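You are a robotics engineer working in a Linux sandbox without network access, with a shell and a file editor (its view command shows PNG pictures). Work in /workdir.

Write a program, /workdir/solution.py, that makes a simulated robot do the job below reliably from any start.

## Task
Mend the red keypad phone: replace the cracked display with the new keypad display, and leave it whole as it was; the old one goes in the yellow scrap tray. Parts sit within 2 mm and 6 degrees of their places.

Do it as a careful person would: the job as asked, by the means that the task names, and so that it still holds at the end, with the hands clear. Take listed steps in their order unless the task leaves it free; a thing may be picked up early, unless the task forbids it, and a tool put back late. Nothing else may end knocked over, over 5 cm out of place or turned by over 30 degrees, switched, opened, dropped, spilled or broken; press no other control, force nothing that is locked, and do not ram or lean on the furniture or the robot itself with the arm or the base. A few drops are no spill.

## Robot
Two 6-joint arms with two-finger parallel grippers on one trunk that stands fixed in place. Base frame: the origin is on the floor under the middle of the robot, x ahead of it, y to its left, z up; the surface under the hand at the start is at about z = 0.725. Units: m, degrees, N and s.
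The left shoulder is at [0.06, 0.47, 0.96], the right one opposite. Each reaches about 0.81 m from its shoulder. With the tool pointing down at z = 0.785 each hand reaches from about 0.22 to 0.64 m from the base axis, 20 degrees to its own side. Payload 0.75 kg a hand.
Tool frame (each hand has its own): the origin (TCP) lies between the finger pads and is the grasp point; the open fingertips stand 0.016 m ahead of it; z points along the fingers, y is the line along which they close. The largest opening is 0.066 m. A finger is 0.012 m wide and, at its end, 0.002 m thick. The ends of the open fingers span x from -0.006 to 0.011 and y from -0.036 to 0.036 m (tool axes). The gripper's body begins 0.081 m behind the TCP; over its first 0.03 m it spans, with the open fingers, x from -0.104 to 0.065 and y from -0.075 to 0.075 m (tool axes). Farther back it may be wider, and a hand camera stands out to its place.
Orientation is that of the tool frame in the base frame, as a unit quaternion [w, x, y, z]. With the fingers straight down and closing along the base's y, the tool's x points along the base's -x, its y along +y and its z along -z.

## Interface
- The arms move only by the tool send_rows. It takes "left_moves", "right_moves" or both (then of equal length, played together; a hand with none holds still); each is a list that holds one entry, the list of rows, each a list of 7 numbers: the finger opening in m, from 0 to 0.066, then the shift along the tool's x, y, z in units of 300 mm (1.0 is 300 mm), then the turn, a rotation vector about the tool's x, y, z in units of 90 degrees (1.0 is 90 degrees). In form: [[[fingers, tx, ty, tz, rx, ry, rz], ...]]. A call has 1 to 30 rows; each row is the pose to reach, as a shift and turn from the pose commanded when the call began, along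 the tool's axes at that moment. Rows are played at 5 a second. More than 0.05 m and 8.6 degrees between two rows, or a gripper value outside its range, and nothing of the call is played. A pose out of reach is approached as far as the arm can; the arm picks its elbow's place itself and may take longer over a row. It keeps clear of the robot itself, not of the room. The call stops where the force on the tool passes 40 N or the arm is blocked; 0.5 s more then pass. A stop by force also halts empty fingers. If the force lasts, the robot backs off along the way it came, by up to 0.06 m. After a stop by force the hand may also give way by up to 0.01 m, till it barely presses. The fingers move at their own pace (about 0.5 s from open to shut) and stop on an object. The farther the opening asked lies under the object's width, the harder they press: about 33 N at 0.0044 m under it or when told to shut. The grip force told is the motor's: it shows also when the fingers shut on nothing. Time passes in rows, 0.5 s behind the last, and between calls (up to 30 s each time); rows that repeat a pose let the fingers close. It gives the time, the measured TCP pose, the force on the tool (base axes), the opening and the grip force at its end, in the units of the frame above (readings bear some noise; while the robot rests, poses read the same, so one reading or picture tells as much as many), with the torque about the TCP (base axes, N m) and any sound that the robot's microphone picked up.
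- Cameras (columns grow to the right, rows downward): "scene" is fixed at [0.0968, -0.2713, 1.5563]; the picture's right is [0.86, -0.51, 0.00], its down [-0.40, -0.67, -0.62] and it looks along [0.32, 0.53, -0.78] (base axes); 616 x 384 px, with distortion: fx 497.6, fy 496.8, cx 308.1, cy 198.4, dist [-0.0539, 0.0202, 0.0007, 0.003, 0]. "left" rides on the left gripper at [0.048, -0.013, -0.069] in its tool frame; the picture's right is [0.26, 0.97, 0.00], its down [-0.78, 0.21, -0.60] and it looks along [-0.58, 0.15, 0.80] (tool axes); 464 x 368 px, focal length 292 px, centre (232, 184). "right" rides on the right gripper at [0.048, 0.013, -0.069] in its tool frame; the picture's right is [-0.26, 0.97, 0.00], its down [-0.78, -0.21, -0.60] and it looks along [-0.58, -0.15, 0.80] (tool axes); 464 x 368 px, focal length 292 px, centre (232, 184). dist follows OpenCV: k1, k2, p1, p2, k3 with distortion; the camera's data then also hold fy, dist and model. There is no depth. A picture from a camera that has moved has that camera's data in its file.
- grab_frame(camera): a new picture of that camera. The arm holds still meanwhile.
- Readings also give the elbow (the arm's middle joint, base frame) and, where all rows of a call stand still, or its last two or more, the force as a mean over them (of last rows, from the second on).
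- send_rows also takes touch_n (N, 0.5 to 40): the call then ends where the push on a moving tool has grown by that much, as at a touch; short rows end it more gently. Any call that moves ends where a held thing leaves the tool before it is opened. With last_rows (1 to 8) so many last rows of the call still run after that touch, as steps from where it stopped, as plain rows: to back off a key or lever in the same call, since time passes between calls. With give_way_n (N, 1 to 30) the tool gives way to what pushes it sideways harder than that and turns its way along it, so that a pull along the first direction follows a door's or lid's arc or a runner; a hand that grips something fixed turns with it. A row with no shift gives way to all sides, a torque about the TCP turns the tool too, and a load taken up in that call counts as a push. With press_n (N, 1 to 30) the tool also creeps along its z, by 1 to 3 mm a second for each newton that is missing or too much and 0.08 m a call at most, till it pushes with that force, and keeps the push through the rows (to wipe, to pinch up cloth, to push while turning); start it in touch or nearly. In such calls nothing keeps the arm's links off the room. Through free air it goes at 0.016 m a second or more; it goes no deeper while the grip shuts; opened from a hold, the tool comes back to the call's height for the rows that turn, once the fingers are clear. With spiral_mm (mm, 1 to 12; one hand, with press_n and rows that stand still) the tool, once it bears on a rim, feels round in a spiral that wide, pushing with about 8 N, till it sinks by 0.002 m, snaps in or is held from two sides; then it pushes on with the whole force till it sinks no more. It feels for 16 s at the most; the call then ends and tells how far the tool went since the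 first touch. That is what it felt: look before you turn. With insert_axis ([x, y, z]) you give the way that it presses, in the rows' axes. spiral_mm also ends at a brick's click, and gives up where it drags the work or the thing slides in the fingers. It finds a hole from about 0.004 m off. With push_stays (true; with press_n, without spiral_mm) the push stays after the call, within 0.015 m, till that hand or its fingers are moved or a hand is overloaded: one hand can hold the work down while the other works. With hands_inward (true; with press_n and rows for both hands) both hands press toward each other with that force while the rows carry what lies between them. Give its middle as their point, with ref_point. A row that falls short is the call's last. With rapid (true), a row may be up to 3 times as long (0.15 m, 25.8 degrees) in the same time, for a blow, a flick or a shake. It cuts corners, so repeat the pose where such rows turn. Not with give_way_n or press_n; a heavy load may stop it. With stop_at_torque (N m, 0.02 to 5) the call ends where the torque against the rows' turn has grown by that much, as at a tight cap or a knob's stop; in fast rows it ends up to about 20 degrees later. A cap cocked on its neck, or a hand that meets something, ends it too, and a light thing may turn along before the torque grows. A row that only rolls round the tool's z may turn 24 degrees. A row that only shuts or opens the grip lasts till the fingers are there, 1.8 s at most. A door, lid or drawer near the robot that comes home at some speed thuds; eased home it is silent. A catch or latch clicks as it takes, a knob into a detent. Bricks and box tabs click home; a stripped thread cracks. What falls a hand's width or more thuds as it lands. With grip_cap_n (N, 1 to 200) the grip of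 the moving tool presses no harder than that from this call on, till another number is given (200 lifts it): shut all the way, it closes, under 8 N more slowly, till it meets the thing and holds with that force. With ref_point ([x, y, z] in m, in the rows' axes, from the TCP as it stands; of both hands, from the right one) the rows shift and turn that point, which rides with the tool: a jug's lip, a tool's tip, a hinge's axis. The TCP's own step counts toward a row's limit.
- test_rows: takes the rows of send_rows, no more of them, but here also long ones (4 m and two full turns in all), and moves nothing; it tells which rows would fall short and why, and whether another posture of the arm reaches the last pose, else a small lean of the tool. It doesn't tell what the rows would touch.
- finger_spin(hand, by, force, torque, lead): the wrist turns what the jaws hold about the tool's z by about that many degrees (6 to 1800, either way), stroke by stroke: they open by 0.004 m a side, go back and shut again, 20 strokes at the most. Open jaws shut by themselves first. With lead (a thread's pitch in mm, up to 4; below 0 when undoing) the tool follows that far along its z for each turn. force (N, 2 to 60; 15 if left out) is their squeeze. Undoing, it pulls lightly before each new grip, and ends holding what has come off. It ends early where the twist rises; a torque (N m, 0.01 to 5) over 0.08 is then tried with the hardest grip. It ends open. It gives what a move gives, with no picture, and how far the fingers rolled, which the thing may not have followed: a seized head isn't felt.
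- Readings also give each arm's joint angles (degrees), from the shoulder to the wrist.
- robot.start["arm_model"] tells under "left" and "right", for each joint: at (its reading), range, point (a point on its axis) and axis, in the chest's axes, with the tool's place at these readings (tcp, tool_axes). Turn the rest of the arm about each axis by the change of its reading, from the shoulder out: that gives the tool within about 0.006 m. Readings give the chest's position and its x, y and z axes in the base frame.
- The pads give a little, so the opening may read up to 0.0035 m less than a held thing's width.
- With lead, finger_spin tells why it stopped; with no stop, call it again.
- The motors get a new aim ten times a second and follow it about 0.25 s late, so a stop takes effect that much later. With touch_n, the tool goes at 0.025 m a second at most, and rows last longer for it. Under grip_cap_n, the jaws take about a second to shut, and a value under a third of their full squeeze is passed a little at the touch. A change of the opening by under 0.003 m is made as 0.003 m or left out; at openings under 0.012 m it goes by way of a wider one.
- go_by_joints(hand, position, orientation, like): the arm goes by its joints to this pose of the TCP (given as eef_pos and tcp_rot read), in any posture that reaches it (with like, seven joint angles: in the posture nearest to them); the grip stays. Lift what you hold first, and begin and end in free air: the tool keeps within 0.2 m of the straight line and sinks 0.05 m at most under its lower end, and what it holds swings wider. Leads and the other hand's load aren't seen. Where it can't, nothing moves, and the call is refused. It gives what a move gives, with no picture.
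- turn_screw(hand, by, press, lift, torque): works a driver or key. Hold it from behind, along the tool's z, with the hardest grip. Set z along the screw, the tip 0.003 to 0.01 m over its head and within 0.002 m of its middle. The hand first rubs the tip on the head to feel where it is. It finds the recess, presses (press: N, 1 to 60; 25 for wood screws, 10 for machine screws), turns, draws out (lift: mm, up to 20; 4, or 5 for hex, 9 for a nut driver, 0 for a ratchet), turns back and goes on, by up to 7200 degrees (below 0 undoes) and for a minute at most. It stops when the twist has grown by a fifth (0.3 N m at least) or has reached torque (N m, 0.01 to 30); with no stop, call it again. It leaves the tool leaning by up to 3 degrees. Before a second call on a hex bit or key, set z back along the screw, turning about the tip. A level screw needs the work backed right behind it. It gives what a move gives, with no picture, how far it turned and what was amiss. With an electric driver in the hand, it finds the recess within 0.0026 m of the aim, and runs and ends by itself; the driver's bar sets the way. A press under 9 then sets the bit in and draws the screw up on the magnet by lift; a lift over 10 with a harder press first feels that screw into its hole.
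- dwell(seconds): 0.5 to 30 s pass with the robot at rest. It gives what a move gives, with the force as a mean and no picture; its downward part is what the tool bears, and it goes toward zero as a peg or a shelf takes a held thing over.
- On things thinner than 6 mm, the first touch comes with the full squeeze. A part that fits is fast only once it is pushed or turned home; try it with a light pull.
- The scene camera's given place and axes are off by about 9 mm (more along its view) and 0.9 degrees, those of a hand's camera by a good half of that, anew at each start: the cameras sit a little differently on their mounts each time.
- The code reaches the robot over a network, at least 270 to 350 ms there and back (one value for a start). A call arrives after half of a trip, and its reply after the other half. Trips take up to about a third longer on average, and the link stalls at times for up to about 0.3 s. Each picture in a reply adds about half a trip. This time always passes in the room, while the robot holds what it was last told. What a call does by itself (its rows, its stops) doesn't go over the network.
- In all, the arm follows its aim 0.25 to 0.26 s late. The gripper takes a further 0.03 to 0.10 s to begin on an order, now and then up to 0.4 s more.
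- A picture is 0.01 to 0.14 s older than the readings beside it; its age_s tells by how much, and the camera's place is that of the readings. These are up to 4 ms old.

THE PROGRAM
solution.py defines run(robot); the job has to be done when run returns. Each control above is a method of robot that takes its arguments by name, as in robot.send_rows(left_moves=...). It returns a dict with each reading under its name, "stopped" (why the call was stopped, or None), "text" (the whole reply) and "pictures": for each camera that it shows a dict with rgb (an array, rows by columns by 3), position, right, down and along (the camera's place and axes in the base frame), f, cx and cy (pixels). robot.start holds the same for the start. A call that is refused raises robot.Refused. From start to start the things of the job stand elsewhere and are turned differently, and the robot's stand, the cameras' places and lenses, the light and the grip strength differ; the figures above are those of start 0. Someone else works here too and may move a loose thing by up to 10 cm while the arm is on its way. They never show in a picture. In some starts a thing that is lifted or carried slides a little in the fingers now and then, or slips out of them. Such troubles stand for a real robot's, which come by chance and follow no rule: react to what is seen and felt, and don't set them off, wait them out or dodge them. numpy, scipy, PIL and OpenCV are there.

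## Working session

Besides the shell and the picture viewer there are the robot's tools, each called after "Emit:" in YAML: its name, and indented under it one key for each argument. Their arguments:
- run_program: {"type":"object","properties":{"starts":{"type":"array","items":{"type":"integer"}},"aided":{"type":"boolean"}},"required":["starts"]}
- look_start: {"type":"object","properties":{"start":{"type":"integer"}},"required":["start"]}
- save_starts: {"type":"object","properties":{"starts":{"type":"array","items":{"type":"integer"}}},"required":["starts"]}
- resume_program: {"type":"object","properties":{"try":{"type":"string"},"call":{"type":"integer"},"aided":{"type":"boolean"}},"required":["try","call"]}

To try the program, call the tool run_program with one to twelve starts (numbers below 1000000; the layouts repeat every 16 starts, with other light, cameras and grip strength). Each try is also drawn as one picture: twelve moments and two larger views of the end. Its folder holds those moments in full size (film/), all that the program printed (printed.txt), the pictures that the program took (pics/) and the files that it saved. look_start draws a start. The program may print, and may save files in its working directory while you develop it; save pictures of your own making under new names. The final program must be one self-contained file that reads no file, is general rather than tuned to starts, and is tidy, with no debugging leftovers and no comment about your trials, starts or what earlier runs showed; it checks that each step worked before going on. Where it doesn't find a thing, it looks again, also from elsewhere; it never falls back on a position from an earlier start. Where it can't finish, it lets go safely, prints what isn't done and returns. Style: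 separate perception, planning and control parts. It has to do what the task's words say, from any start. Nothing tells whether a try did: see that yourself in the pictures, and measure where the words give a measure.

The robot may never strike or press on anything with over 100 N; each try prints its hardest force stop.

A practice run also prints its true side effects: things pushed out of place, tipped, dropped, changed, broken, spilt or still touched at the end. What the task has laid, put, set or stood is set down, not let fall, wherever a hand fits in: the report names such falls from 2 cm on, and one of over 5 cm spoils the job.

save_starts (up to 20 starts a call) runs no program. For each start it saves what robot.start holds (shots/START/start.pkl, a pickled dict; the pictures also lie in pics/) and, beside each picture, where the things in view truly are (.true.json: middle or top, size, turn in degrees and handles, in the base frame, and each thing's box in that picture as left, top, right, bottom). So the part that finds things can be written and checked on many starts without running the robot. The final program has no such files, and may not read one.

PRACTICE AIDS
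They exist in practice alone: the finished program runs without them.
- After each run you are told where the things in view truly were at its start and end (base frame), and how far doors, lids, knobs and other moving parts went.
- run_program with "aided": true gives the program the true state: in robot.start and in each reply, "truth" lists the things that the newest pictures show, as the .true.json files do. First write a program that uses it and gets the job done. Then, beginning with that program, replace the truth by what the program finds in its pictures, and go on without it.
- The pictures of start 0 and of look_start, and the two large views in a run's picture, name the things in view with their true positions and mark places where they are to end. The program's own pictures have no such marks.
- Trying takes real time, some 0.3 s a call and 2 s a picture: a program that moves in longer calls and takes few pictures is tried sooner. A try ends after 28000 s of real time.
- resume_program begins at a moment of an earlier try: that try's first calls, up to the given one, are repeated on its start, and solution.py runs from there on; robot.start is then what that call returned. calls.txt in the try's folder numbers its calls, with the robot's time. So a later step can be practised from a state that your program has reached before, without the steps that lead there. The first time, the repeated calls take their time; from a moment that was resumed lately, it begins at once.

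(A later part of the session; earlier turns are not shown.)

Emit:
run_program:
  starts: [32,33,34,36,37,54,40,57,42,43,44,45]

```text
start 32: the program ran to its end; ended at 441 s after 286 calls; force stops 0; side effects: none; picture: runs/069_start32/film.png
truly, at the start (base frame, m): new keypad display middle [0.368, 0.075, 0.738], turned -90.0 degrees; grey keypad middle [0.343, 0.17, 0.763], turned -90.0 degrees; keypad phone body middle [0.37, 0.17, 0.753], turned -90.0 degrees; steel display bezel middle [0.392, 0.17, 0.76], turned -90.0 degrees; red front cover middle [0.37, 0.17, 0.76], turned -90.0 degrees; cracked display middle [0.392, 0.17, 0.758], turned -90.0 degrees; scrap top [0.37, -0.01, 0.733], turned -90.0 degrees; yellow scrap tray middle [0.37, -0.01, 0.74], turned -90.0 degrees; phone vice middle [0.37, 0.17, 0.742], turned -90.0 degrees; green repair mat middle [0.37, 0.17, 0.73], turned -90.0 degrees; spare battery middle [0.55, 0.265, 0.727], turned -84.0 degrees; charger switch middle [0.525, -0.15, 0.747], turned to -12.0 degrees (shut -12.0, open 12.0); red screwdriver middle [0.57, 0.013, 0.732], turned -86.0 degrees; battery charger middle [0.57, -0.12, 0.737], turned -90.0 degrees; spare battery middle [0.562, 0.18, 0.727], turned -93.0 degrees; spare battery middle [0.574, 0.095, 0.727], turned -88.0 degrees
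truly, at the end (base frame, m): new keypad display middle [0.391, 0.17, 0.758], turned -90.0 degrees; grey keypad middle [0.342, 0.17, 0.763], turned -90.0 degrees; keypad phone body middle [0.37, 0.17, 0.753], turned -90.0 degrees; steel display bezel middle [0.392, 0.17, 0.76], turned -90.0 degrees; red front cover middle [0.37, 0.17, 0.76], turned -90.0 degrees; cracked display middle [0.373, -0.012, 0.735], turned -138.0 degrees; scrap top [0.37, -0.01, 0.733], turned -90.0 degrees; phone vice middle [0.37, 0.17, 0.742], turned -90.0 degrees; green repair mat middle [0.37, 0.17, 0.73], turned -90.0 degrees; heat knob middle [0.563, -0.457, 0.761], turned to 0.0 degrees (shut 0.0, open 120.0); spare battery middle [0.55, 0.265, 0.727], turned -84.0 degrees; spare battery middle [0.562, 0.18, 0.727], turned -93.0 degrees; battery charger middle [0.57, -0.12, 0.737], turned -90.0 degrees; stand rest middle [0.653, 0.592, 0.764], turned to 0.0 degrees (shut -15.0, open 30.0); yellow cleaning sponge middle [0.665, 0.215, 0.733]; yellow scrap tray middle [0.37, -0.01, 0.74], turned -90.0 degrees
truly, parts that move: charger switch turns from -12 (shut) to 12 (open) degrees: -12 at the start, -12 to -12 on the way, -12 at the end; heat knob turns from 0 (shut) to 120 (open) degrees: 0 at the start, 0 to 0 on the way, 0 at the end; stand rest turns from -15 (shut) to 30 (open) degrees: 0 at the start, 0 to 0 on the way, 0 at the end

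start 33: the program ran to its end; ended at 461 s after 325 calls; force stops 0; side effects: none; picture: runs/069_start33/film.png
truly, at the start (base frame, m): new keypad display middle [0.467, -0.025, 0.738], turned -90.0 degrees; grey keypad middle [0.442, 0.07, 0.763], turned -90.0 degrees; keypad phone body middle [0.47, 0.07, 0.753], turned -90.0 degrees; steel display bezel middle [0.491, 0.07, 0.76], turned -90.0 degrees; red front cover middle [0.47, 0.07, 0.76], turned -90.0 degrees; cracked display middle [0.491, 0.07, 0.758], turned -90.0 degrees; scrap top [0.47, -0.11, 0.733], turned -90.0 degrees; yellow scrap tray middle [0.47, -0.11, 0.74], turned -90.0 degrees; phone vice middle [0.47, 0.07, 0.742], turned -90.0 degrees; green repair mat middle [0.47, 0.07, 0.73], turned -90.0 degrees; charger switch middle [0.625, -0.25, 0.747], turned to -12.0 degrees (shut -12.0, open 12.0); red screwdriver middle [0.67, -0.087, 0.732], turned -86.0 degrees; spare battery middle [0.65, 0.165, 0.727], turned -84.0 degrees; spare battery middle [0.662, 0.08, 0.727], turned -93.0 degrees; battery charger middle [0.67, -0.22, 0.737], turned -90.0 degrees; spare battery middle [0.674, -0.005, 0.727], turned -88.0 degrees
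truly, at the end (base frame, m): new keypad display middle [0.491, 0.07, 0.758], turned -90.0 degrees; grey keypad middle [0.442, 0.07, 0.763], turned -90.0 degrees; steel display bezel middle [0.491, 0.07, 0.76], turned -90.0 degrees; red front cover middle [0.47, 0.07, 0.76], turned -90.0 degrees; cracked display middle [0.474, -0.113, 0.735], turned -138.0 degrees; scrap top [0.47, -0.11, 0.733], turned -90.0 degrees; yellow scrap tray middle [0.47, -0.11, 0.74], turned -90.0 degrees; charger switch middle [0.625, -0.25, 0.747], turned to -12.0 degrees (shut -12.0, open 12.0); phone vice middle [0.47, 0.07, 0.742], turned -90.0 degrees; green repair mat middle [0.47, 0.07, 0.73], turned -90.0 degrees; heat knob middle [0.663, -0.557, 0.761], turned to 0.0 degrees (shut 0.0, open 120.0); battery charger middle [0.67, -0.22, 0.737], turned -90.0 degrees
truly, parts that move: charger switch turns from -12 (shut) to 12 (open) degrees: -12 at the start, -12 to -12 on the way, -12 at the end; heat knob turns from 0 (shut) to 120 (open) degrees: 0 at the start, 0 to 0 on the way, 0 at the end

start 34: the program ran to its end; ended at 481 s after 319 calls; force stops 0; side effects: none; picture: runs/069_start34/film.png
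truly, at the start (base frame, m): new keypad display middle [0.367, -0.075, 0.738], turned -90.0 degrees; grey keypad middle [0.343, 0.02, 0.763], turned -90.0 degrees; keypad phone body middle [0.37, 0.02, 0.753], turned -90.0 degrees; steel display bezel middle [0.392, 0.02, 0.76], turned -90.0 degrees; red front cover middle [0.37, 0.02, 0.76], turned -90.0 degrees; cracked display middle [0.392, 0.02, 0.758], turned -90.0 degrees; scrap top [0.37, -0.16, 0.733], turned -90.0 degrees; yellow scrap tray middle [0.37, -0.16, 0.74], turned -90.0 degrees; charger switch middle [0.525, -0.3, 0.747], turned to -12.0 degrees (shut -12.0, open 12.0); battery charger middle [0.57, -0.27, 0.737], turned -90.0 degrees; red screwdriver middle [0.57, -0.137, 0.732], turned -86.0 degrees; phone vice middle [0.37, 0.02, 0.742], turned -90.0 degrees; green repair mat middle [0.37, 0.02, 0.73], turned -90.0 degrees; spare battery middle [0.574, -0.055, 0.727], turned -88.0 degrees; spare battery middle [0.562, 0.03, 0.727], turned -93.0 degrees; battery charger cord middle [0.729, -0.262, 0.734]
truly, at the end (base frame, m): new keypad display middle [0.391, 0.02, 0.758], turned -90.0 degrees; grey keypad middle [0.343, 0.02, 0.763], turned -91.0 degrees; keypad phone body middle [0.37, 0.02, 0.753], turned -90.0 degrees; steel display bezel middle [0.392, 0.02, 0.76], turned -90.0 degrees; red front cover middle [0.37, 0.02, 0.76], turned -90.0 degrees; cracked display middle [0.372, -0.158, 0.735], turned -138.0 degrees; scrap top [0.37, -0.16, 0.733], turned -90.0 degrees; charger switch middle [0.525, -0.3, 0.747], turned to -12.0 degrees (shut -12.0, open 12.0); yellow scrap tray middle [0.37, -0.16, 0.74], turned -90.0 degrees; battery charger middle [0.57, -0.27, 0.737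], turned -90.0 degrees; stand rest middle [0.653, 0.442, 0.764], turned to 0.0 degrees (shut -15.0, open 30.0); cleaning brush middle [0.63, 0.525, 0.735], turned -136.0 degrees; red screwdriver middle [0.57, -0.137, 0.732], turned -86.0 degrees; phone stand middle [0.672, 0.43, 0.74], turned -152.0 degrees; spare battery middle [0.55, 0.115, 0.727], turned -84.0 degrees; green circuit board middle [0.656, 0.509, 0.726], turned -103.0 degrees
truly, parts that move: charger switch turns from -12 (shut) to 12 (open) degrees: -12 at the start, -12 to -12 on the way, -12 at the end; heat knob turns from 0 (shut) to 120 (open) degrees: 0 at the start, 0 to 0 on the way, 0 at the end; stand rest turns from -15 (shut) to 30 (open) degrees: 0 at the start, 0 to 0 on the way, 0 at the end
trouble: a move ended early (stopped in row 10 (left hand): the held thing left the tool; the commanded pose is now the measured one)

start 36: the program ran to its end; ended at 690 s after 493 calls; force stops 0; side effects: none; picture: runs/069_start36/film.png
truly, at the start (base frame, m): new keypad display middle [0.317, -0.075, 0.738], turned -90.0 degrees; grey keypad middle [0.293, 0.02, 0.763], turned -90.0 degrees; keypad phone body middle [0.32, 0.02, 0.753], turned -90.0 degrees; steel display bezel middle [0.342, 0.02, 0.76], turned -90.0 degrees; red front cover middle [0.32, 0.02, 0.76], turned -90.0 degrees; cracked display middle [0.342, 0.02, 0.758], turned -90.0 degrees; scrap top [0.332, -0.166, 0.733], turned -81.0 degrees; phone vice middle [0.32, 0.02, 0.742], turned -90.0 degrees; green repair mat middle [0.32, 0.02, 0.73], turned -90.0 degrees; yellow scrap tray middle [0.332, -0.166, 0.74], turned -81.0 degrees; spare battery middle [0.5, 0.115, 0.727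], turned -84.0 degrees; charger switch middle [0.475, -0.3, 0.747], turned to -12.0 degrees (shut -12.0, open 12.0); spare battery middle [0.512, 0.03, 0.727], turned -93.0 degrees; red screwdriver middle [0.52, -0.137, 0.732], turned -86.0 degrees; battery charger middle [0.52, -0.27, 0.737], turned -90.0 degrees; spare battery middle [0.524, -0.055, 0.727], turned -88.0 degrees
truly, at the end (base frame, m): new keypad display middle [0.342, 0.021, 0.758], turned -90.0 degrees; grey keypad middle [0.293, 0.021, 0.763], turned -90.0 degrees; keypad phone body middle [0.321, 0.021, 0.753], turned -90.0 degrees; steel display bezel middle [0.342, 0.021, 0.76], turned -90.0 degrees; red front cover middle [0.321, 0.021, 0.76], turned -90.0 degrees; cracked display middle [0.333, -0.163, 0.735], turned -165.0 degrees; scrap top [0.332, -0.166, 0.733], turned -81.0 degrees; charger switch middle [0.475, -0.3, 0.747], turned to -12.0 degrees (shut -12.0, open 12.0); battery charger middle [0.52, -0.27, 0.737], turned -90.0 degrees; yellow scrap tray middle [0.332, -0.166, 0.74], turned -81.0 degrees; stand rest middle [0.603, 0.442, 0.764], turned to 0.0 degrees (shut -15.0, open 30.0); heat knob middle [0.513, -0.607, 0.761], turned to 0.0 degrees (shut 0.0, open 120.0); cleaning brush middle [0.58, 0.525, 0.735], turned -136.0 degrees; red screwdriver middle [0.52, -0.137, 0.732], turned -86.0 degrees; green circuit board middle [0.606, 0.509, 0.726], turned -103.0 degrees; spare battery middle [0.5, 0.115, 0.727], turned -84.0 degrees
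truly, parts that move: charger switch turns from -12 (shut) to 12 (open) degrees: -12 at the start, -12 to -12 on the way, -12 at the end; heat knob turns from 0 (shut) to 120 (open) degrees: 0 at the start, 0 to 0 on the way, 0 at the end; stand rest turns from -15 (shut) to 30 (open) degrees: 0 at the start, 0 to 0 on the way, 0 at the end

start 37: the program ran to its end; ended at 508 s after 320 calls; force stops 0; side effects: none; picture: runs/069_start37/film.png
truly, at the start (base frame, m): new keypad display middle [0.368, 0.025, 0.738], turned -90.0 degrees; grey keypad middle [0.343, 0.12, 0.763], turned -90.0 degrees; keypad phone body middle [0.37, 0.12, 0.753], turned -90.0 degrees; steel display bezel middle [0.392, 0.12, 0.76], turned -90.0 degrees; red front cover middle [0.37, 0.12, 0.76], turned -90.0 degrees; cracked display middle [0.392, 0.12, 0.758], turned -90.0 degrees; scrap top [0.37, -0.06, 0.733], turned -90.0 degrees; phone vice middle [0.37, 0.12, 0.742], turned -90.0 degrees; green repair mat middle [0.37, 0.12, 0.73], turned -90.0 degrees; spare battery middle [0.55, 0.215, 0.727], turned -84.0 degrees; spare battery middle [0.562, 0.13, 0.727], turned -93.0 degrees; yellow scrap tray middle [0.37, -0.06, 0.74], turned -90.0 degrees; spare battery middle [0.574, 0.045, 0.727], turned -88.0 degrees; yellow cleaning sponge middle [0.665, 0.165, 0.733]; red screwdriver middle [0.57, -0.037, 0.732], turned -86.0 degrees; charger switch middle [0.525, -0.2, 0.747], turned to -12.0 degrees (shut -12.0, open 12.0)
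truly, at the end (base frame, m): new keypad display middle [0.393, 0.12, 0.758], turned -90.0 degrees; white key board middle [0.373, 0.197, 0.732], turned -91.0 degrees; grey keypad middle [0.373, 0.197, 0.736], turned -90.0 degrees; keypad phone body middle [0.371, 0.119, 0.753], turned -90.0 degrees; steel display bezel middle [0.371, 0.313, 0.731], turned -89.0 degrees; red front cover middle [0.368, 0.262, 0.733], turned -90.0 degrees; cracked display middle [0.373, -0.061, 0.735], turned -138.0 degrees; scrap top [0.371, -0.06, 0.733], turned -90.0 degrees; heat knob middle [0.563, -0.507, 0.761], turned to 0.0 degrees (shut 0.0, open 120.0); charger switch middle [0.525, -0.2, 0.747], turned to -12.0 degrees (shut -12.0, open 12.0); phone vice middle [0.371, 0.119, 0.742], turned -90.0 degrees; green repair mat middle [0.371, 0.119, 0.73], turned -90.0 degrees; spare battery middle [0.55, 0.215, 0.727], turned -84.0 degrees; battery charger middle [0.57, -0.17, 0.737], turned -90.0 degrees; yellow scrap tray middle [0.371, -0.06, 0.74], turned -90.0 degrees; stand rest middle [0.653, 0.542, 0.764], turned to 0.0 degrees (shut -15.0, open 30.0)
truly, parts that move: charger switch turns from -12 (shut) to 12 (open) degrees: -12 at the start, -12 to -12 on the way, -12 at the end; heat knob turns from 0 (shut) to 120 (open) degrees: 0 at the start, 0 to 0 on the way, 0 at the end; stand rest turns from -15 (shut) to 30 (open) degrees: 0 at the start, 0 to 0 on the way, 0 at the end
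trouble: a move ended early (stopped in row 13 (left hand): the held thing left the tool; the commanded pose is now the measured one)
trouble: the fingers do not get round the bezel
trouble: the fingers do not get round the bezel
trouble: the fingers do not get round the bezel
trouble: the fingers do not get round the bezel
trouble: the fingers do not get round the bezel
trouble: the fingers do not get round the bezel
trouble: the fingers do not get round the bezel
trouble: the fingers do not get round the bezel
not done: fit the bezel
not done: fit the keypad with the key board
not done: fit the cover

start 54: the program ran to its end; ended at 457 s after 306 calls; force stops 0; side effects: none; picture: runs/069_start54/film.png
truly, at the start (base frame, m): new keypad display middle [0.417, -0.025, 0.738], turned -90.0 degrees; grey keypad middle [0.393, 0.07, 0.763], turned -90.0 degrees; keypad phone body middle [0.42, 0.07, 0.753], turned -90.0 degrees; steel display bezel middle [0.442, 0.07, 0.76], turned -90.0 degrees; red front cover middle [0.42, 0.07, 0.76], turned -90.0 degrees; cracked display middle [0.442, 0.07, 0.758], turned -90.0 degrees; scrap top [0.325, -0.052, 0.733], turned 5.0 degrees; phone vice middle [0.42, 0.07, 0.742], turned -90.0 degrees; green repair mat middle [0.42, 0.07, 0.73], turned -90.0 degrees; yellow scrap tray middle [0.325, -0.052, 0.74], turned 5.0 degrees; spare battery middle [0.6, 0.165, 0.727], turned -84.0 degrees; spare battery middle [0.612, 0.08, 0.727], turned -93.0 degrees; spare battery middle [0.624, -0.005, 0.727], turned -88.0 degrees; yellow cleaning sponge middle [0.715, 0.115, 0.733]; charger switch middle [0.575, -0.25, 0.747], turned to -12.0 degrees (shut -12.0, open 12.0); red screwdriver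 middle [0.62, -0.087, 0.732], turned -86.0 degrees
truly, at the end (base frame, m): new keypad display middle [0.441, 0.071, 0.758], turned -90.0 degrees; grey keypad middle [0.392, 0.07, 0.763], turned -90.0 degrees; steel display bezel middle [0.441, 0.07, 0.76], turned -91.0 degrees; red front cover middle [0.42, 0.07, 0.76], turned -90.0 degrees; cracked display middle [0.325, -0.051, 0.735], turned -174.0 degrees; scrap top [0.325, -0.052, 0.733], turned 5.0 degrees; charger switch middle [0.575, -0.25, 0.747], turned to -12.0 degrees (shut -12.0, open 12.0); heat knob middle [0.613, -0.557, 0.761], turned to 0.0 degrees (shut 0.0, open 120.0); phone vice middle [0.42, 0.07, 0.742], turned -90.0 degrees; green repair mat middle [0.42, 0.07, 0.73], turned -90.0 degrees; battery charger middle [0.62, -0.22, 0.737], turned -90.0 degrees; yellow scrap tray middle [0.325, -0.052, 0.74], turned 5.0 degrees; spare battery middle [0.6, 0.165, 0.727], turned -84.0 degrees; stand rest middle [0.703, 0.492, 0.764], turned to 0.0 degrees (shut -15.0, open 30.0)
truly, parts that move: charger switch turns from -12 (shut) to 12 (open) degrees: -12 at the start, -12 to -12 on the way, -12 at the end; stand rest turns from -15 (shut) to 30 (open) degrees: 0 at the start, 0 to 0 on the way, 0 at the end; heat knob turns from 0 (shut) to 120 (open) degrees: 0 at the start, 0 to 0 on the way, 0 at the end

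start 40: the program ran to its end; ended at 554 s after 381 calls; force stops 0; side effects: none; picture: runs/069_start40/film.png
truly, at the start (base frame, m): new keypad display middle [0.367, -0.125, 0.738], turned -90.0 degrees; grey keypad middle [0.342, -0.03, 0.763], turned -90.0 degrees; keypad phone body middle [0.37, -0.03, 0.753], turned -90.0 degrees; steel display bezel middle [0.391, -0.03, 0.76], turned -90.0 degrees; red front cover middle [0.37, -0.03, 0.76], turned -90.0 degrees; cracked display middle [0.391, -0.03, 0.758], turned -90.0 degrees; scrap top [0.37, -0.21, 0.733], turned -90.0 degrees; yellow scrap tray middle [0.37, -0.21, 0.74], turned -90.0 degrees; charger switch middle [0.525, -0.35, 0.747], turned to -12.0 degrees (shut -12.0, open 12.0); red screwdriver middle [0.57, -0.187, 0.732], turned -86.0 degrees; phone vice middle [0.37, -0.03, 0.742], turned -90.0 degrees; green repair mat middle [0.37, -0.03, 0.73], turned -90.0 degrees; battery charger middle [0.57, -0.32, 0.737], turned -90.0 degrees; spare battery middle [0.574, -0.105, 0.727], turned -88.0 degrees; spare battery middle [0.55, 0.065, 0.727], turned -84.0 degrees; spare battery middle [0.562, -0.02, 0.727], turned -93.0 degrees
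truly, at the end (base frame, m): new keypad display middle [0.391, -0.03, 0.758], turned -90.0 degrees; grey keypad middle [0.342, -0.03, 0.763], turned -90.0 degrees; keypad phone body middle [0.37, -0.03, 0.753], turned -90.0 degrees; steel display bezel middle [0.392, -0.03, 0.76], turned -90.0 degrees; red front cover middle [0.37, -0.03, 0.76], turned -90.0 degrees; cracked display middle [0.372, -0.209, 0.735], turned -138.0 degrees; scrap top [0.37, -0.21, 0.733], turned -90.0 degrees; yellow scrap tray middle [0.37, -0.21, 0.74], turned -90.0 degrees; charger switch middle [0.525, -0.35, 0.747], turned to -12.0 degrees (shut -12.0, open 12.0); battery charger middle [0.57, -0.32, 0.737], turned -90.0 degrees; red screwdriver middle [0.57, -0.187, 0.732], turned -86.0 degrees; heat knob middle [0.563, -0.657, 0.761], turned to 0.0 degrees (shut 0.0, open 120.0); phone vice middle [0.37, -0.03, 0.742], turned -90.0 degrees; green repair mat middle [0.37, -0.03, 0.73], turned -90.0 degrees; spare battery middle [0.574, -0.105, 0.727], turned -88.0 degrees
truly, parts that move: charger switch turns from -12 (shut) to 12 (open) degrees: -12 at the start, -12 to -12 on the way, -12 at the end; stand rest turns from -15 (shut) to 30 (open) degrees: 0 at the start, 0 to 0 on the way, 0 at the end; heat knob turns from 0 (shut) to 120 (open) degrees: 0 at the start, 0 to 0 on the way, 0 at the end
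trouble: the fingers do not get round the keypad with the key board

start 57: the program ran to its end; ended at 1471 s after 1050 calls; force stops 0; side effects: none; picture: runs/069_start57/film.png
truly, at the start (base frame, m): new keypad display middle [0.467, -0.125, 0.738], turned -90.0 degrees; grey keypad middle [0.442, -0.03, 0.763], turned -90.0 degrees; keypad phone body middle [0.47, -0.03, 0.753], turned -90.0 degrees; steel display bezel middle [0.491, -0.03, 0.76], turned -90.0 degrees; red front cover middle [0.47, -0.03, 0.76], turned -90.0 degrees; cracked display middle [0.491, -0.03, 0.758], turned -90.0 degrees; scrap top [0.47, -0.21, 0.733], turned -90.0 degrees; yellow scrap tray middle [0.47, -0.21, 0.74], turned -90.0 degrees; phone vice middle [0.47, -0.03, 0.742], turned -90.0 degrees; green repair mat middle [0.47, -0.03, 0.73], turned -90.0 degrees
truly, at the end (base frame, m): new keypad display middle [0.494, -0.03, 0.758], turned -90.0 degrees; grey keypad middle [0.445, -0.03, 0.763], turned -90.0 degrees; keypad phone body middle [0.473, -0.03, 0.753], turned -90.0 degrees; steel display bezel middle [0.494, -0.03, 0.76], turned -90.0 degrees; red front cover middle [0.473, -0.03, 0.76], turned -90.0 degrees; cracked display middle [0.475, -0.209, 0.735], turned -150.0 degrees; scrap top [0.471, -0.21, 0.733], turned -90.0 degrees; yellow scrap tray middle [0.471, -0.21, 0.74], turned -90.0 degrees; charger switch middle [0.625, -0.35, 0.747], turned to -12.0 degrees (shut -12.0, open 12.0); battery charger middle [0.67, -0.32, 0.737], turned -90.0 degrees; phone vice middle [0.473, -0.03, 0.742], turned -90.0 degrees; red screwdriver middle [0.67, -0.187, 0.732], turned -86.0 degrees
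truly, parts that move: charger switch turns from -12 (shut) to 12 (open) degrees: -12 at the start, -12 to -12 on the way, -12 at the end
trouble: the keypad with the key board does not go home
trouble: the keypad with the key board does not go home
trouble: the keypad with the key board does not go home
trouble: the keypad with the key board does not go home
trouble: the keypad with the key board does not go home

start 42: the program ran to its end; ended at 491 s after 351 calls; force stops 0; side effects: none; picture: runs/069_start42/film.png
truly, at the start (base frame, m): new keypad display middle [0.518, 0.025, 0.738], turned -90.0 degrees; grey keypad middle [0.493, 0.12, 0.763], turned -90.0 degrees; keypad phone body middle [0.52, 0.12, 0.753], turned -90.0 degrees; steel display bezel middle [0.542, 0.12, 0.76], turned -90.0 degrees; red front cover middle [0.52, 0.12, 0.76], turned -90.0 degrees; cracked display middle [0.542, 0.12, 0.758], turned -90.0 degrees; scrap top [0.52, -0.06, 0.733], turned -90.0 degrees; phone vice middle [0.52, 0.12, 0.742], turned -90.0 degrees; green repair mat middle [0.52, 0.12, 0.73], turned -90.0 degrees; yellow scrap tray middle [0.52, -0.06, 0.74], turned -90.0 degrees; spare battery middle [0.7, 0.215, 0.727], turned -84.0 degrees; spare battery middle [0.712, 0.13, 0.727], turned -93.0 degrees; charger switch middle [0.675, -0.2, 0.747], turned to -12.0 degrees (shut -12.0, open 12.0)
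truly, at the end (base frame, m): new keypad display middle [0.541, 0.12, 0.758], turned -90.0 degrees; grey keypad middle [0.492, 0.12, 0.763], turned -90.0 degrees; steel display bezel middle [0.541, 0.12, 0.76], turned -91.0 degrees; red front cover middle [0.52, 0.12, 0.76], turned -90.0 degrees; cracked display middle [0.524, -0.064, 0.735], turned -126.0 degrees; scrap top [0.52, -0.06, 0.733], turned -90.0 degrees; phone vice middle [0.52, 0.12, 0.742], turned -90.0 degrees; green repair mat middle [0.52, 0.12, 0.73], turned -90.0 degrees; yellow scrap tray middle [0.52, -0.06, 0.74], turned -90.0 degrees; charger switch middle [0.675, -0.2, 0.747], turned to -12.0 degrees (shut -12.0, open 12.0)
truly, parts that move: charger switch turns from -12 (shut) to 12 (open) degrees: -12 at the start, -12 to -12 on the way, -12 at the end; stand rest turns from -15 (shut) to 30 (open) degrees: 0 at the start, 0 to 0 on the way, 0 at the end
trouble: a move ended early (stopped in row 1 (left hand): the held thing left the tool; the commanded pose is now the measured one)

start 43: the program ran to its end; ended at 450 s after 305 calls; force stops 0; side effects: none; picture: runs/069_start43/film.png
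truly, at the start (base frame, m): new keypad display middle [0.418, 0.025, 0.738], turned -90.0 degrees; grey keypad middle [0.393, 0.12, 0.763], turned -90.0 degrees; keypad phone body middle [0.42, 0.12, 0.753], turned -90.0 degrees; steel display bezel middle [0.442, 0.12, 0.76], turned -90.0 degrees; red front cover middle [0.42, 0.12, 0.76], turned -90.0 degrees; cracked display middle [0.442, 0.12, 0.758], turned -90.0 degrees; scrap top [0.42, -0.06, 0.733], turned -90.0 degrees; phone vice middle [0.42, 0.12, 0.742], turned -90.0 degrees; green repair mat middle [0.42, 0.12, 0.73], turned -90.0 degrees; spare battery middle [0.6, 0.215, 0.727], turned -84.0 degrees; spare battery middle [0.612, 0.13, 0.727], turned -93.0 degrees; yellow scrap tray middle [0.42, -0.06, 0.74], turned -90.0 degrees; spare battery middle [0.624, 0.045, 0.727], turned -88.0 degrees; yellow cleaning sponge middle [0.715, 0.165, 0.733]; red screwdriver middle [0.62, -0.037, 0.732], turned -86.0 degrees; charger switch middle [0.575, -0.2, 0.747], turned to -12.0 degrees (shut -12.0, open 12.0)
truly, at the end (base frame, m): new keypad display middle [0.441, 0.12, 0.758], turned -90.0 degrees; grey keypad middle [0.392, 0.12, 0.763], turned -90.0 degrees; keypad phone body middle [0.42, 0.12, 0.753], turned -90.0 degrees; steel display bezel middle [0.441, 0.12, 0.76], turned -91.0 degrees; red front cover middle [0.42, 0.12, 0.76], turned -90.0 degrees; phone vice middle [0.42, 0.12, 0.742], turned -90.0 degrees; green repair mat middle [0.42, 0.12, 0.73], turned -90.0 degrees; heat knob middle [0.613, -0.507, 0.761], turned to 0.0 degrees (shut 0.0, open 120.0); charger switch middle [0.575, -0.2, 0.747], turned to -12.0 degrees (shut -12.0, open 12.0); spare battery middle [0.6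, 0.215, 0.727], turned -84.0 degrees; yellow scrap tray middle [0.42, -0.06, 0.74], turned -90.0 degrees; battery charger middle [0.62, -0.17, 0.737], turned -90.0 degrees; spare battery middle [0.612, 0.13, 0.727], turned -93.0 degrees
truly, parts that move: charger switch turns from -12 (shut) to 12 (open) degrees: -12 at the start, -12 to -12 on the way, -12 at the end; stand rest turns from -15 (shut) to 30 (open) degrees: 0 at the start, 0 to 0 on the way, 0 at the end; heat knob turns from 0 (shut) to 120 (open) degrees: 0 at the start, 0 to 0 on the way, 0 at the end

start 44: the program ran to its end; ended at 447 s after 322 calls; force stops 0; side effects: none; picture: runs/069_start44/film.png
truly, at the start (base frame, m): new keypad display middle [0.418, 0.075, 0.738], turned -90.0 degrees; grey keypad middle [0.393, 0.17, 0.763], turned -90.0 degrees; keypad phone body middle [0.42, 0.17, 0.753], turned -90.0 degrees; steel display bezel middle [0.442, 0.17, 0.76], turned -90.0 degrees; red front cover middle [0.42, 0.17, 0.76], turned -90.0 degrees; cracked display middle [0.442, 0.17, 0.758], turned -90.0 degrees; scrap top [0.42, -0.01, 0.733], turned -90.0 degrees; yellow scrap tray middle [0.42, -0.01, 0.74], turned -90.0 degrees; charger switch middle [0.575, -0.15, 0.747], turned to -12.0 degrees (shut -12.0, open 12.0); phone vice middle [0.42, 0.17, 0.742], turned -90.0 degrees; green repair mat middle [0.42, 0.17, 0.73], turned -90.0 degrees; red screwdriver middle [0.62, 0.013, 0.732], turned -86.0 degrees; battery charger middle [0.62, -0.12, 0.737], turned -90.0 degrees; spare battery middle [0.6, 0.265, 0.727], turned -84.0 degrees; spare battery middle [0.624, 0.095, 0.727], turned -88.0 degrees; spare battery middle [0.612,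 0.18, 0.727], turned -93.0 degrees
truly, at the end (base frame, m): new keypad display middle [0.441, 0.171, 0.758], turned -90.0 degrees; grey keypad middle [0.392, 0.17, 0.763], turned -90.0 degrees; keypad phone body middle [0.42, 0.17, 0.753], turned -90.0 degrees; steel display bezel middle [0.441, 0.17, 0.76], turned -90.0 degrees; red front cover middle [0.42, 0.17, 0.76], turned -90.0 degrees; cracked display middle [0.423, -0.009, 0.735], turned -138.0 degrees; scrap top [0.42, -0.01, 0.733], turned -90.0 degrees; phone vice middle [0.42, 0.17, 0.742], turned -90.0 degrees; green repair mat middle [0.42, 0.17, 0.73], turned -90.0 degrees; heat knob middle [0.613, -0.457, 0.761], turned to 0.0 degrees (shut 0.0, open 120.0); spare battery middle [0.6, 0.265, 0.727], turned -84.0 degrees; charger switch middle [0.575, -0.15, 0.747], turned to -12.0 degrees (shut -12.0, open 12.0); spare battery middle [0.612, 0.18, 0.727], turned -93.0 degrees
truly, parts that move: charger switch turns from -12 (shut) to 12 (open) degrees: -12 at the start, -12 to -12 on the way, -12 at the end; stand rest turns from -15 (shut) to 30 (open) degrees: 0 at the start, 0 to 0 on the way, 0 at the end; heat knob turns from 0 (shut) to 120 (open) degrees: 0 at the start, 0 to 0 on the way, 0 at the end

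start 45: the program ran to its end; ended at 531 s after 375 calls; force stops 0; side effects: none; picture: runs/069_start45/film.png
truly, at the start (base frame, m): new keypad display middle [0.417, -0.125, 0.738], turned -90.0 degrees; grey keypad middle [0.392, -0.03, 0.763], turned -90.0 degrees; keypad phone body middle [0.42, -0.03, 0.753], turned -90.0 degrees; steel display bezel middle [0.441, -0.03, 0.76], turned -90.0 degrees; red front cover middle [0.42, -0.03, 0.76], turned -90.0 degrees; cracked display middle [0.441, -0.03, 0.758], turned -90.0 degrees; yellow scrap tray middle [0.331, -0.156, 0.74], turned -179.0 degrees; phone vice middle [0.42, -0.03, 0.742], turned -90.0 degrees; green repair mat middle [0.42, -0.03, 0.73], turned -90.0 degrees; charger switch middle [0.575, -0.35, 0.747], turned to -12.0 degrees (shut -12.0, open 12.0); red screwdriver middle [0.62, -0.187, 0.732], turned -86.0 degrees; spare battery middle [0.6, 0.065, 0.727], turned -84.0 degrees; spare battery middle [0.612, -0.02, 0.727], turned -93.0 degrees; battery charger middle [0.62, -0.32, 0.737], turned -90.0 degrees; spare battery middle [0.624, -0.105, 0.727], turned -88.0 degrees
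truly, at the end (base frame, m): new keypad display middle [0.441, -0.03, 0.758], turned -90.0 degrees; grey keypad middle [0.392, -0.03, 0.763], turned -90.0 degrees; keypad phone body middle [0.42, -0.03, 0.753], turned -90.0 degrees; steel display bezel middle [0.442, -0.03, 0.76], turned -91.0 degrees; red front cover middle [0.42, -0.03, 0.76], turned -90.0 degrees; cracked display middle [0.332, -0.153, 0.735], turned -155.0 degrees; scrap top [0.331, -0.156, 0.733], turned -179.0 degrees; charger switch middle [0.575, -0.35, 0.747], turned to -12.0 degrees (shut -12.0, open 12.0); yellow scrap tray middle [0.331, -0.156, 0.74], turned -179.0 degrees; battery charger middle [0.62, -0.32, 0.737], turned -90.0 degrees; red screwdriver middle [0.62, -0.187, 0.732], turned -86.0 degrees; phone vice middle [0.42, -0.03, 0.742], turned -90.0 degrees; cleaning brush middle [0.68, 0.475, 0.735], turned -136.0 degrees; green repair mat middle [0.42, -0.03, 0.73], turned -90.0 degrees
truly, parts that move: charger switch turns from -12 (shut) to 12 (open) degrees: -12 at the start, -12 to -12 on the way, -12 at the end
```

```bash
cd /workdir; sed -n '/^STEP 7/,$p' runs/069_start37/log.txt | cut -c1-150 | sed -n '10,62p'; grep -E "^PLAN" runs/069_start37/log.txt | tail -9 | cut -c1-150
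```

```text
        settle 1 [-0.41 -0.25  0.26 -0.01  0.03 -0.14]
    v034 new dis at [ -0.96 -94.42   7.06  -0.31   0.44   0.02] 1.00 187
        before [-0.19 -0.57  3.4   0.29 -9.4  -0.16]
        lift [-0.16  0.67 11.1   0.24  0.02 -0.23] [ 1.  -1.5 -1. ]
    v035 new dis at [ -0.9  -94.82  18.96  -1.65   0.47  -0.52] 0.93 139
        grasp [-0.1   0.11  2.8   1.77 -9.41  0.03] op 35.2 F [ 1.  -1.5 -1. ]
        rise [ 0.63 -1.42  2.26 -0.35 -0.2  -0.18]
        travel [ 1.48 -1.43 -0.78 -0.14 -0.19  0.14]
    v036 new dis off [ 0.2  -1.33 19.   -0.76  2.44  0.18] 0.91 135 / 0.98 175 dpred [0.2  0.15 0.33]
        grasp [-0.18  0.12  2.65  2.24 -9.12 -0.06] op 35.2 F [ 0.8 -0.7 -0.9]
    v037 new dis off [-1.    0.72 10.3   0.43  3.22  0.09] 0.97 143 / 0.98 185 dpred [-0.29 -0.32 -0.07]
        grasp [-0.17  0.12  2.68  2.12 -9.28 -0.03] op 35.2 F [ 0.5  0.2 -0.6]
        settle 0 [-0.31  1.36 -0.46  0.21  0.09  0.31]
        settle 1 [-0.51 -0.31  0.04  0.12  0.09 -0.27]
    v038 new dis off [-2.11 -0.35  5.85  0.08  2.81 -0.2 ] 0.96 142 / 0.99 181 dpred [-0.02 -0.05  0.15]
        grasp [-0.17  0.11  2.66  2.16 -9.07 -0.07] op 35.2 F [-0.6  0.1 -0.8]
    v039 new dis off [-0.29 -0.12  1.06 -0.06  2.12 -0.39] 0.97 143 / 0.98 177 dpred [ 0.02  0.06 -0.03]
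        grasp [-0.23  0.12  2.52  2.11 -8.26 -0.06] op 35.2 F [-4.5  3.3  5.9]
      tilted [ 1.4   1.36 -0.27 -0.31]
    v040 new dis off [ 0.45  0.16  0.79 -0.36 -0.59 -0.2 ] 0.98 145 / 0.98 182 dpred [-0.27  0.15 -0.01]
        grasp [-0.15  0.13  2.56  2.31 -7.62 -0.05] op 35.2 F [ 1.1 -3.   3.3]
      flat [ 0.14 -0.08  0.65  0.42]
        rise [-0.79  0.11  0.79 -0.02  0.14 -0.03]
    v041 new dis off [ 0.3   0.13  0.4  -0.33 -0.08  0.08] 0.98 183 / 0.99 241 dpred [ 0.3   0.09 -0.02]
      released [-0.05 -0.26  0.04 -0.17] flush [0.52 0.52 0.49 0.49]
STEP 8 fit bezel call 162 t 239.7
PLAN parking bezel left pinch 5 lean 12 z 3.5 op 66 [  0. 208.   0.] cost 96.9 spare [233, 245] clear [80, 77] swing [118, 115]
        travel [ 0.74 -1.96 -0.54 -0.18 -0.15  0.08]
    v042 bezel at [  3.74 192.42  -0.67   0.15  -0.8    0.93] 0.99 243
    v043 bezel at [  3.57 193.1   -0.68   0.01  -1.01   0.87] 0.99 243
        settle 0 [-0.54 -0.57 -0.53 -0.01  0.02  0.13]
    v044 bezel at [  3.39 193.05  -1.06  -0.2   -1.09   0.98] 0.99 243
        settle 0 [-0.93  0.75  3.37  0.16  0.03 -0.14]
        settle 1 [-0.77  0.86  3.29  0.24  0.1   0.03]
    v045 bezel at [  3.69 193.34  -1.82  -0.21  -1.11   0.94] 0.99 243
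TROUBLE the fingers do not get round the bezel
STEP 9 fit bezel call 177 t 261.1
        rise [ 0.68 -0.8   1.21 -0.26 -0.09 -0.07]
USE left
        travel [ 0.95  1.29 -1.78  0.24  0.18 -0.09]
   bench [ 0.21 -0.17  0.19 -0.06 -0.34 -0.07] 1.00 274 [77, 78, 274, 274, 274]
        travel [ 0.65 -0.49 -0.55 -0.08 -0.13  0.05]
   spot v047 bezel edges False 2 (array([  4., 193.,   1.,   1.,  -0.,   1.]), '0.99 0.99')
PLAN parking bezel left pinch 5 lean 12 z 3.5 op 66 [  0. 208.   0.] cost 129.3 spare [234, 246] clear [80, 76] swing [118, 115]
        travel [-1.21  0.44  0.81 -0.    0.23  0.2 ]
    v048 bezel at [  3.9  192.83  -0.58   0.36  -0.77   1.01] 0.98 241
    v049 bezel at [  3.75 193.05  -0.57   0.13  -0.82   1.08] 0.99 243
        settle 0 [-0.8   0.51 -0.72  0.1   0.01 -0.2 ]
    v050 bezel at [  3.88 193.17  -1.09  -0.14  -0.84   0.9 ] 0.99 243
        settle 0 [-0.56  0.4   3.82  0.19  0.07  0.16]
        settle 1 [-0.32  0.14  3.88 -0.06  0.   -0.01]
    v051 bezel at [  4.11 193.13  -1.54  -0.15  -0.85   1.07] 0.99 243
TROUBLE the fingers do not get round the bezel
PLAN fitting new display left pinch 0 lean 9 z 3.1 op 47 [24.  0.  0.] cost 0.0 spare [84, 146, 139] clear [31, 58, 63] swing [55, 47, 47]
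PLAN parking bezel left pinch 5 lean 12 z 3.5 op 66 [  0. 208.   0.] cost 96.9 spare [233, 245] clear [80, 77] swing [118, 115]
PLAN parking bezel left pinch 5 lean 12 z 3.5 op 66 [  0. 208.   0.] cost 129.3 spare [234, 246] clear [80, 76] swing [118, 115]
PLAN parking bezel left pinch 5 lean 12 z 3.5 op 66 [  0. 208.   0.] cost 158.9 spare [235, 247] clear [79, 76] swing [118, 115]
PLAN parking bezel left pinch 5 lean 12 z 3.5 op 66 [  0. 208.   0.] cost 174.2 spare [234, 246] clear [80, 77] swing [118, 115]
PLAN parking bezel left pinch 5 lean 12 z 3.5 op 66 [  0. 208.   0.] cost 196.2 spare [234, 246] clear [80, 77] swing [118, 115]
PLAN parking bezel left pinch 5 lean 12 z 3.5 op 66 [  0. 208.   0.] cost 232.7 spare [234, 246] clear [80, 76] swing [118, 115]
PLAN parking bezel left pinch 5 lean 12 z 3.5 op 66 [  0. 208.   0.] cost 245.2 spare [234, 245] clear [81, 78] swing [118, 115]
PLAN parking bezel left pinch 5 lean 12 z 3.5 op 66 [  0. 208.   0.] cost 275.9 spare [233, 246] clear [80, 77] swing [118, 115]
```

```bash
cd /workdir && sed -n '/^STEP . fit keypad/,$p' runs/069_start57/log.txt | grep -E "^(STEP|PLAN|TROUBLE)|tilted|flat|released" | cut -c1-150 | head -60; grep -E "keypad  off" runs/069_start57/log.txt | head -5 | cut -c1-150
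```

```text
STEP 8 fit keypad with the key board call 259 t 366.9
PLAN fitting keypad with the key board right pinch 0 lean 15 z 3.4 op 49 [-29.5   0.    0. ] cost 0.7 spare [143, 58, 52] clear [84, 112, 116] swing [
PLAN fitting keypad with the key board right pinch 0 lean 15 z 3.4 op 49 [-29.5   0.    0. ] cost 0.7 spare [118, 58, 52] clear [91, 112, 116] swing [
      tilted [ 2.62  2.86 -0.18  0.06]
      flat [2.02 2.53 0.55 1.06]
      released [2.5  2.46 0.92 0.88] flush [0.25 0.09 0.21 0.05]
PLAN fitting keypad with the key board right pinch 0 lean 15 z 3.4 op 56 [-29.5   0.    0. ] cost 0.8 spare [58, 58, 51] clear [113, 113, 116] swing [
      tilted [ 2.64  2.72 -0.18 -0.1 ]
      flat [2.39 2.34 1.5  1.45]
      released [2.56 2.32 1.31 1.06] flush [0.25 0.09 0.21 0.05]
PLAN fitting keypad with the key board right pinch 0 lean 15 z 3.4 op 56 [-29.5   0.    0. ] cost 0.7 spare [58, 58, 52] clear [112, 113, 116] swing [
      tilted [ 2.68  2.66 -0.12 -0.13]
      flat [2.38 2.27 0.31 0.2 ]
      released [ 2.2   2.02 -0.6  -0.78] flush [0.25 0.09 0.21 0.05]
TROUBLE the keypad with the key board does not go home
STEP 9 fit keypad with the key board call 371 t 524.5
PLAN fitting keypad with the key board right pinch 0 lean 15 z 3.4 op 56 [-29.5   0.    0. ] cost 0.7 spare [59, 59, 52] clear [112, 112, 116] swing [
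PLAN fitting keypad with the key board right pinch 0 lean 15 z 3.4 op 56 [-29.5   0.    0. ] cost 0.8 spare [51, 59, 52] clear [115, 112, 116] swing [
      tilted [ 2.73  2.79 -0.42 -0.35]
      flat [2.68 2.33 0.7  0.35]
      released [ 2.32  1.96 -0.45 -0.8 ] flush [0.25 0.09 0.21 0.05]
PLAN fitting keypad with the key board right pinch 0 lean 15 z 3.4 op 56 [-29.5   0.    0. ] cost 1.2 spare [48, 58, 51] clear [117, 113, 117] swing [
      tilted [ 2.6  2.6 -0.2 -0.2]
      flat [2.45 2.35 0.87 0.78]
      released [2.6  2.35 1.07 0.82] flush [0.25 0.09 0.21 0.05]
PLAN fitting keypad with the key board right pinch 0 lean 15 z 3.4 op 56 [-29.5   0.    0. ] cost 0.8 spare [57, 57, 51] clear [112, 113, 117] swing [
      tilted [ 4.5   4.95 -0.54 -0.09]
      flat [2.64 2.11 0.83 0.3 ]
      released [ 2.28  1.98 -0.48 -0.78] flush [0.25 0.09 0.21 0.05]
TROUBLE the keypad with the key board does not go home
STEP 10 fit keypad with the key board call 506 t 710.5
PLAN fitting keypad with the key board right pinch 0 lean 15 z 3.4 op 56 [-29.5   0.    0. ] cost 0.7 spare [61, 58, 51] clear [112, 113, 116] swing [
PLAN fitting keypad with the key board right pinch 0 lean 15 z 3.4 op 56 [-29.5   0.    0. ] cost 0.9 spare [50, 58, 51] clear [116, 113, 116] swing [
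      tilted [ 3.5   3.97 -0.91 -0.44]
      flat [2.31 2.13 1.8  1.62]
      released [2.47 2.2  1.39 1.11] flush [0.25 0.09 0.21 0.05]
PLAN fitting keypad with the key board right pinch 0 lean 15 z 3.4 op 56 [-29.5   0.    0. ] cost 0.8 spare [57, 58, 51] clear [113, 114, 118] swing [
      tilted [ 2.98  2.74 -0.02 -0.26]
      flat [2.04 2.35 0.48 0.79]
      released [2.58 2.45 0.98 0.85] flush [0.25 0.09 0.21 0.05]
PLAN fitting keypad with the key board right pinch 0 lean 15 z 3.4 op 56 [-29.5   0.    0. ] cost 0.8 spare [57, 58, 51] clear [114, 114, 118] swing [
      tilted [ 3.51  3.96 -1.03 -0.58]
      flat [2.61 2.4  1.67 1.46]
      released [3.13 2.67 1.9  1.44] flush [0.25 0.09 0.21 0.05]
TROUBLE the keypad with the key board does not go home
STEP 11 fit keypad with the key board call 620 t 870.4
PLAN fitting keypad with the key board right pinch 0 lean 15 z 3.4 op 56 [-29.5   0.    0. ] cost 0.7 spare [57, 59, 52] clear [114, 113, 117] swing [
PLAN fitting keypad with the key board right pinch 0 lean 15 z 3.4 op 56 [-29.5   0.    0. ] cost 0.7 spare [57, 58, 51] clear [114, 113, 117] swing [
      tilted [ 2.68  2.47 -0.22 -0.43]
      flat [ 2.17  2.63 -0.13  0.33]
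      released [ 2.32  2.3  -0.8  -0.83] flush [0.25 0.09 0.21 0.05]
PLAN fitting keypad with the key board right pinch 0 lean 15 z 3.4 op 56 [-29.5   0.    0. ] cost 1.1 spare [48, 58, 51] clear [119, 114, 118] swing [
      tilted [ 2.55  2.58 -0.79 -0.77]
      flat [2.14 2.46 0.11 0.43]
      released [ 2.11  2.13 -0.74 -0.72] flush [0.25 0.09 0.21 0.05]
PLAN fitting keypad with the key board right pinch 0 lean 15 z 3.4 op 56 [-29.5   0.    0. ] cost 1.1 spare [49, 58, 51] clear [118, 114, 118] swing [
      tilted [ 2.72  2.95 -0.3  -0.07]
      flat [2.36 2.22 0.94 0.8 ]
      released [2.7  2.27 1.3  0.87] flush [0.25 0.09 0.21 0.05]
TROUBLE the keypad with the key board does not go home
    v014 keypad  off [ 0.18  0.02  0.15 -0.24  0.06  0.01] 0.92 168 / 1.00 175 dpred [-0.24  0.94  0.01]
    v015 keypad  off [ 0.26  0.03  0.24 -0.28 -0.01  0.04] 0.90 164 / 1.00 170 dpred [1.16 1.52 0.1 ]
    v016 keypad  off [ 0.09 -0.06  0.28 -0.57 -0.23 -0.03] 0.91 166 / 1.00 147 dpred [-1.62 -1.79 -0.02]
    v017 keypad  off [ 0.12 -0.03  0.19 -0.5  -0.28 -0.03] 0.89 162 / 1.00 156 dpred [ 0.01  0.06 -0.04]
    v018 keypad  off [ 0.98  0.45 14.14  0.2   0.   -0.37] 0.82 118 / 1.00 129 dpred [ 0.39 -0.12 -0.07]
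```

```bash
cd /workdir && sed -n '/^STEP 8 fit keypad/,/^STEP 9/p' runs/069_start57/log.txt | grep -v -E "^ +(rise|settle|travel|down) " | cut -c1-130 | head -48;  tac runs/069_start57/log.txt | sed -n '/^STEP .* fit cover/,/^STEP .* fit keypad/p' | tac | grep -v -E "^ +(rise|settle|travel|down) " | cut -c1-130 | tail -14
```

```text
STEP 8 fit keypad with the key board call 259 t 366.9
PLAN fitting keypad with the key board right pinch 0 lean 15 z 3.4 op 49 [-29.5   0.    0. ] cost 0.7 spare [143, 58, 52] clear [8
      RIVAL 0.78 0.78 -> 0.96 0.96 [-0.88 -0.07 -0.28 -0.79  7.86  0.2 ]
    v060 keypad  at [-53.65 -77.33   1.51  -0.48   5.45  -2.42] 0.96 176
PLAN fitting keypad with the key board right pinch 0 lean 15 z 3.4 op 49 [-29.5   0.    0. ] cost 0.7 spare [118, 58, 52] clear [9
    v061 keypad  at [-53.99 -77.02   1.52  -0.44   5.52  -2.5 ] 0.96 175
    v062 keypad  at [-54.06 -77.06   1.43  -0.57   5.66  -2.39] 0.95 174
    v063 keypad  at [-53.84 -77.3    1.43  -0.47   5.86  -2.47] 0.96 175
    v064 keypad  at [-53.86 -77.42   1.27  -0.39   5.81  -2.5 ] 0.95 174
        before [ -1.08  -0.1    3.29  -0.22 -14.97   0.04]
        lift [ 0.22  0.81 12.52  0.21  0.07 -0.02] [ 1.3  1.2 -1.2]
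    v065 keypad  at [-53.33 -76.32  14.13  -0.17   5.7   -2.51] 0.95 137
        grasp [ -0.99  -0.02   3.38  -0.13 -14.91   0.05] op 37.2 F [ 1.3  1.2 -1.2]
    v066 keypad  off [-2.02 -0.72 22.04 -0.25  3.67 -0.01] 0.83 120 / 1.00 69 dpred [0.29 0.3  0.39]
        grasp [ -0.93  -0.01   3.37   0.08 -15.54  -0.01] op 37.2 F [-3.1 -3.5 -0.1]
    v067 keypad  off [-1.55 -0.42 10.56 -0.04  2.58 -0.13] 0.81 117 / 1.00 98 dpred [ 0.18  0.13 -0.03]
        grasp [ -0.98   0.01   3.34   0.14 -15.01   0.08] op 37.2 F [-0.7 -0.7 -0.5]
    v068 keypad  off [-2.04 -0.63  5.74 -0.04  3.02 -0.15] 0.81 116 / 1.00 119 dpred [-0.39 -0.02 -0.03]
        grasp [ -0.99   0.01   3.3    0.09 -14.94   0.1 ] op 37.2 F [-2.3 -4.3 -0.4]
    v069 keypad  off [-0.09  0.04  1.5   0.12  3.79 -0.07] 0.81 116 / 1.00 127 dpred [ 0.25  0.05 -0.17]
        grasp [ -0.93  -0.     3.37  -0.05 -15.74   0.12] op 37.2 F [-5.2 -5.3  5.1]
      tilted [ 2.62  2.86 -0.18  0.06]
      RIVAL 0.78 0.61 -> 0.82 0.64 [-0.02  0.16 -0.17  0.84  0.19  0.01]
    v070 keypad  off [ 0.83 -0.2   1.69  0.55  2.01 -0.62] 0.82 117 / 1.00 130 dpred [-0.51  0.24 -0.16]
        grasp [ -0.87  -0.08   3.5   -0.47 -18.05   0.17] op 37.2 F [-4.1 -4.9  8.4]
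      flat [2.02 2.53 0.55 1.06]
    v071 keypad  off [ 0.61 -0.28  1.84 -0.3   2.16 -0.48] 0.92 168 / 1.00 153 dpred [ 0.19 -0.29  0.25]
      released [2.5  2.46 0.92 0.88] flush [0.25 0.09 0.21 0.05]
PLAN fitting keypad with the key board right pinch 0 lean 15 z 3.4 op 56 [-29.5   0.    0. ] cost 0.8 spare [58, 58, 51] clear [11
    v072 keypad  off [ 0.75 -0.31  1.96 -0.61  2.2  -0.42] 0.87 160 / 0.99 178 dpred [0.85 0.97 0.23]
    v073 keypad  off [ 0.58 -0.33  1.91 -0.68  2.18 -0.49] 0.90 164 / 1.00 165 dpred [-0.74 -1.05 -0.46]
    v074 keypad  off [ 0.66 -0.28  1.91 -0.58  2.27 -0.46] 0.86 158 / 1.00 160 dpred [0.39 0.78 0.29]
        before [ -0.19   0.11   3.44   0.51 -17.25  -0.05]
        lift [-0.21 -0.13 11.8  -0.12  0.1  -0.06] [-0.7 -0.5 -0.8]
    v075 keypad  off [ 0.5  -0.94 14.57 -0.75  3.05 -0.68] 0.82 118 / 1.00 125 dpred [-0.52 -0.6  -0.11]
        grasp [ -0.6    0.     3.25   0.56 -17.91  -0.15] op 37.2 F [-0.7 -0.5 -0.8]
    v076 keypad  off [-2.5  -2.63 15.18 -0.52  2.81 -0.32] 0.83 119 / 1.00 89 dpred [-0.6  -1.07 -0.24]
        grasp [ -0.62   0.03   3.2    0.66 -17.61  -0.12] op 37.2 F [-1.   0.4 -2.1]
      RIVAL 0.75 0.59 -> 0.87 0.69 [-0.06  0.11 -0.19  0.44  0.36  0.06]
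    v077 keypad  off [-2.41  1.27 10.79  0.18  3.28  0.11] 0.87 126 / 1.00 98 dpred [0.9  1.11 0.09]
        grasp [ -0.62  -0.01   3.26   0.49 -17.64  -0.07] op 37.2 F [ 0.   1.5 -0.7]
    v078 keypad  off [-1.9  -0.07  4.79 -0.04  3.02  0.08] 0.81 116 / 1.00 123 dpred [-0.17  0.02  0.09]
        grasp [ -0.63   0.     3.18   0.43 -17.55  -0.02] op 37.2 F [ 0.9 -0.4 -0.4]
    v079 keypad  off [-0.48 -0.25  1.42 -0.11  3.82  0.01] 0.77 111 / 1.00 127 dpred [-0.06 -0.14 -0.02]
        grasp [ -0.59   0.03   3.17   0.58 -18.17  -0.07] op 37.2 F [-5.  -4.9  5.8]
      tilted [ 2.64  2.72 -0.18 -0.1 ]
    v080 keypad  off [ 1.28  0.02  2.07 -0.32  1.24 -0.47] 0.81 116 / 1.00 132 dpred [-0.21  0.24  0.13]
        grasp [ -0.54   0.04   3.26   0.86 -19.63  -0.05] op 37.2 F [-5.5 -4.   7.9]
      RIVAL 0.79 0.63 -> 0.84 0.66 [ 0.04  0.09  0.03  0.55 -0.34  0.03]
    v257 keypad  off [-2.22  0.28  5.85  0.55  2.68 -0.18] 0.84 120 / 1.00 121 dpred [-0.95 -0.2   0.39]
        grasp [  0.48  -0.03   3.54  -0.16 -14.84   0.4 ] op 37.2 F [ 0.9  1.5 -0.4]
      RIVAL 0.79 0.62 -> 0.88 0.70 [-0.16  0.07  0.1   0.24  1.18  0.01]
    v258 keypad  off [-1.1  -0.18  1.01 -0.22  6.76  0.3 ] 0.88 127 / 1.00 127 dpred [ 0.11 -0.7   0.26]
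        grasp [  0.66  -0.04   3.49  -0.07 -18.4    0.31] op 37.2 F [-5.8 -4.4  4.6]
      tilted [ 3.36  3.38 -1.66 -1.64]
      RIVAL 0.78 0.61 -> 0.84 0.66 [-0.02  0.12 -0.13  0.59  0.13  0.05]
    v259 keypad  off [ 0.01  0.1   1.41  0.26  2.85 -0.23] 0.84 120 / 0.99 130 dpred [-0.6   0.5  -0.22]
        grasp [  0.7   -0.08   3.68  -0.32 -21.36   0.31] op 37.2 F [-4.1 -4.2  6.2]
      flat [2.15 2.47 0.05 0.38]
    v260 keypad  off [-0.58 -0.17  0.82 -0.29  3.66  0.25] 0.86 157 / 1.00 160 dpred [ 0.45 -0.01  0.04]
      released [ 2.04  2.01 -0.67 -0.7 ] flush [0.25 0.09 0.21 0.05]
STEP 14 fit cover call 991 t 1381.2
```

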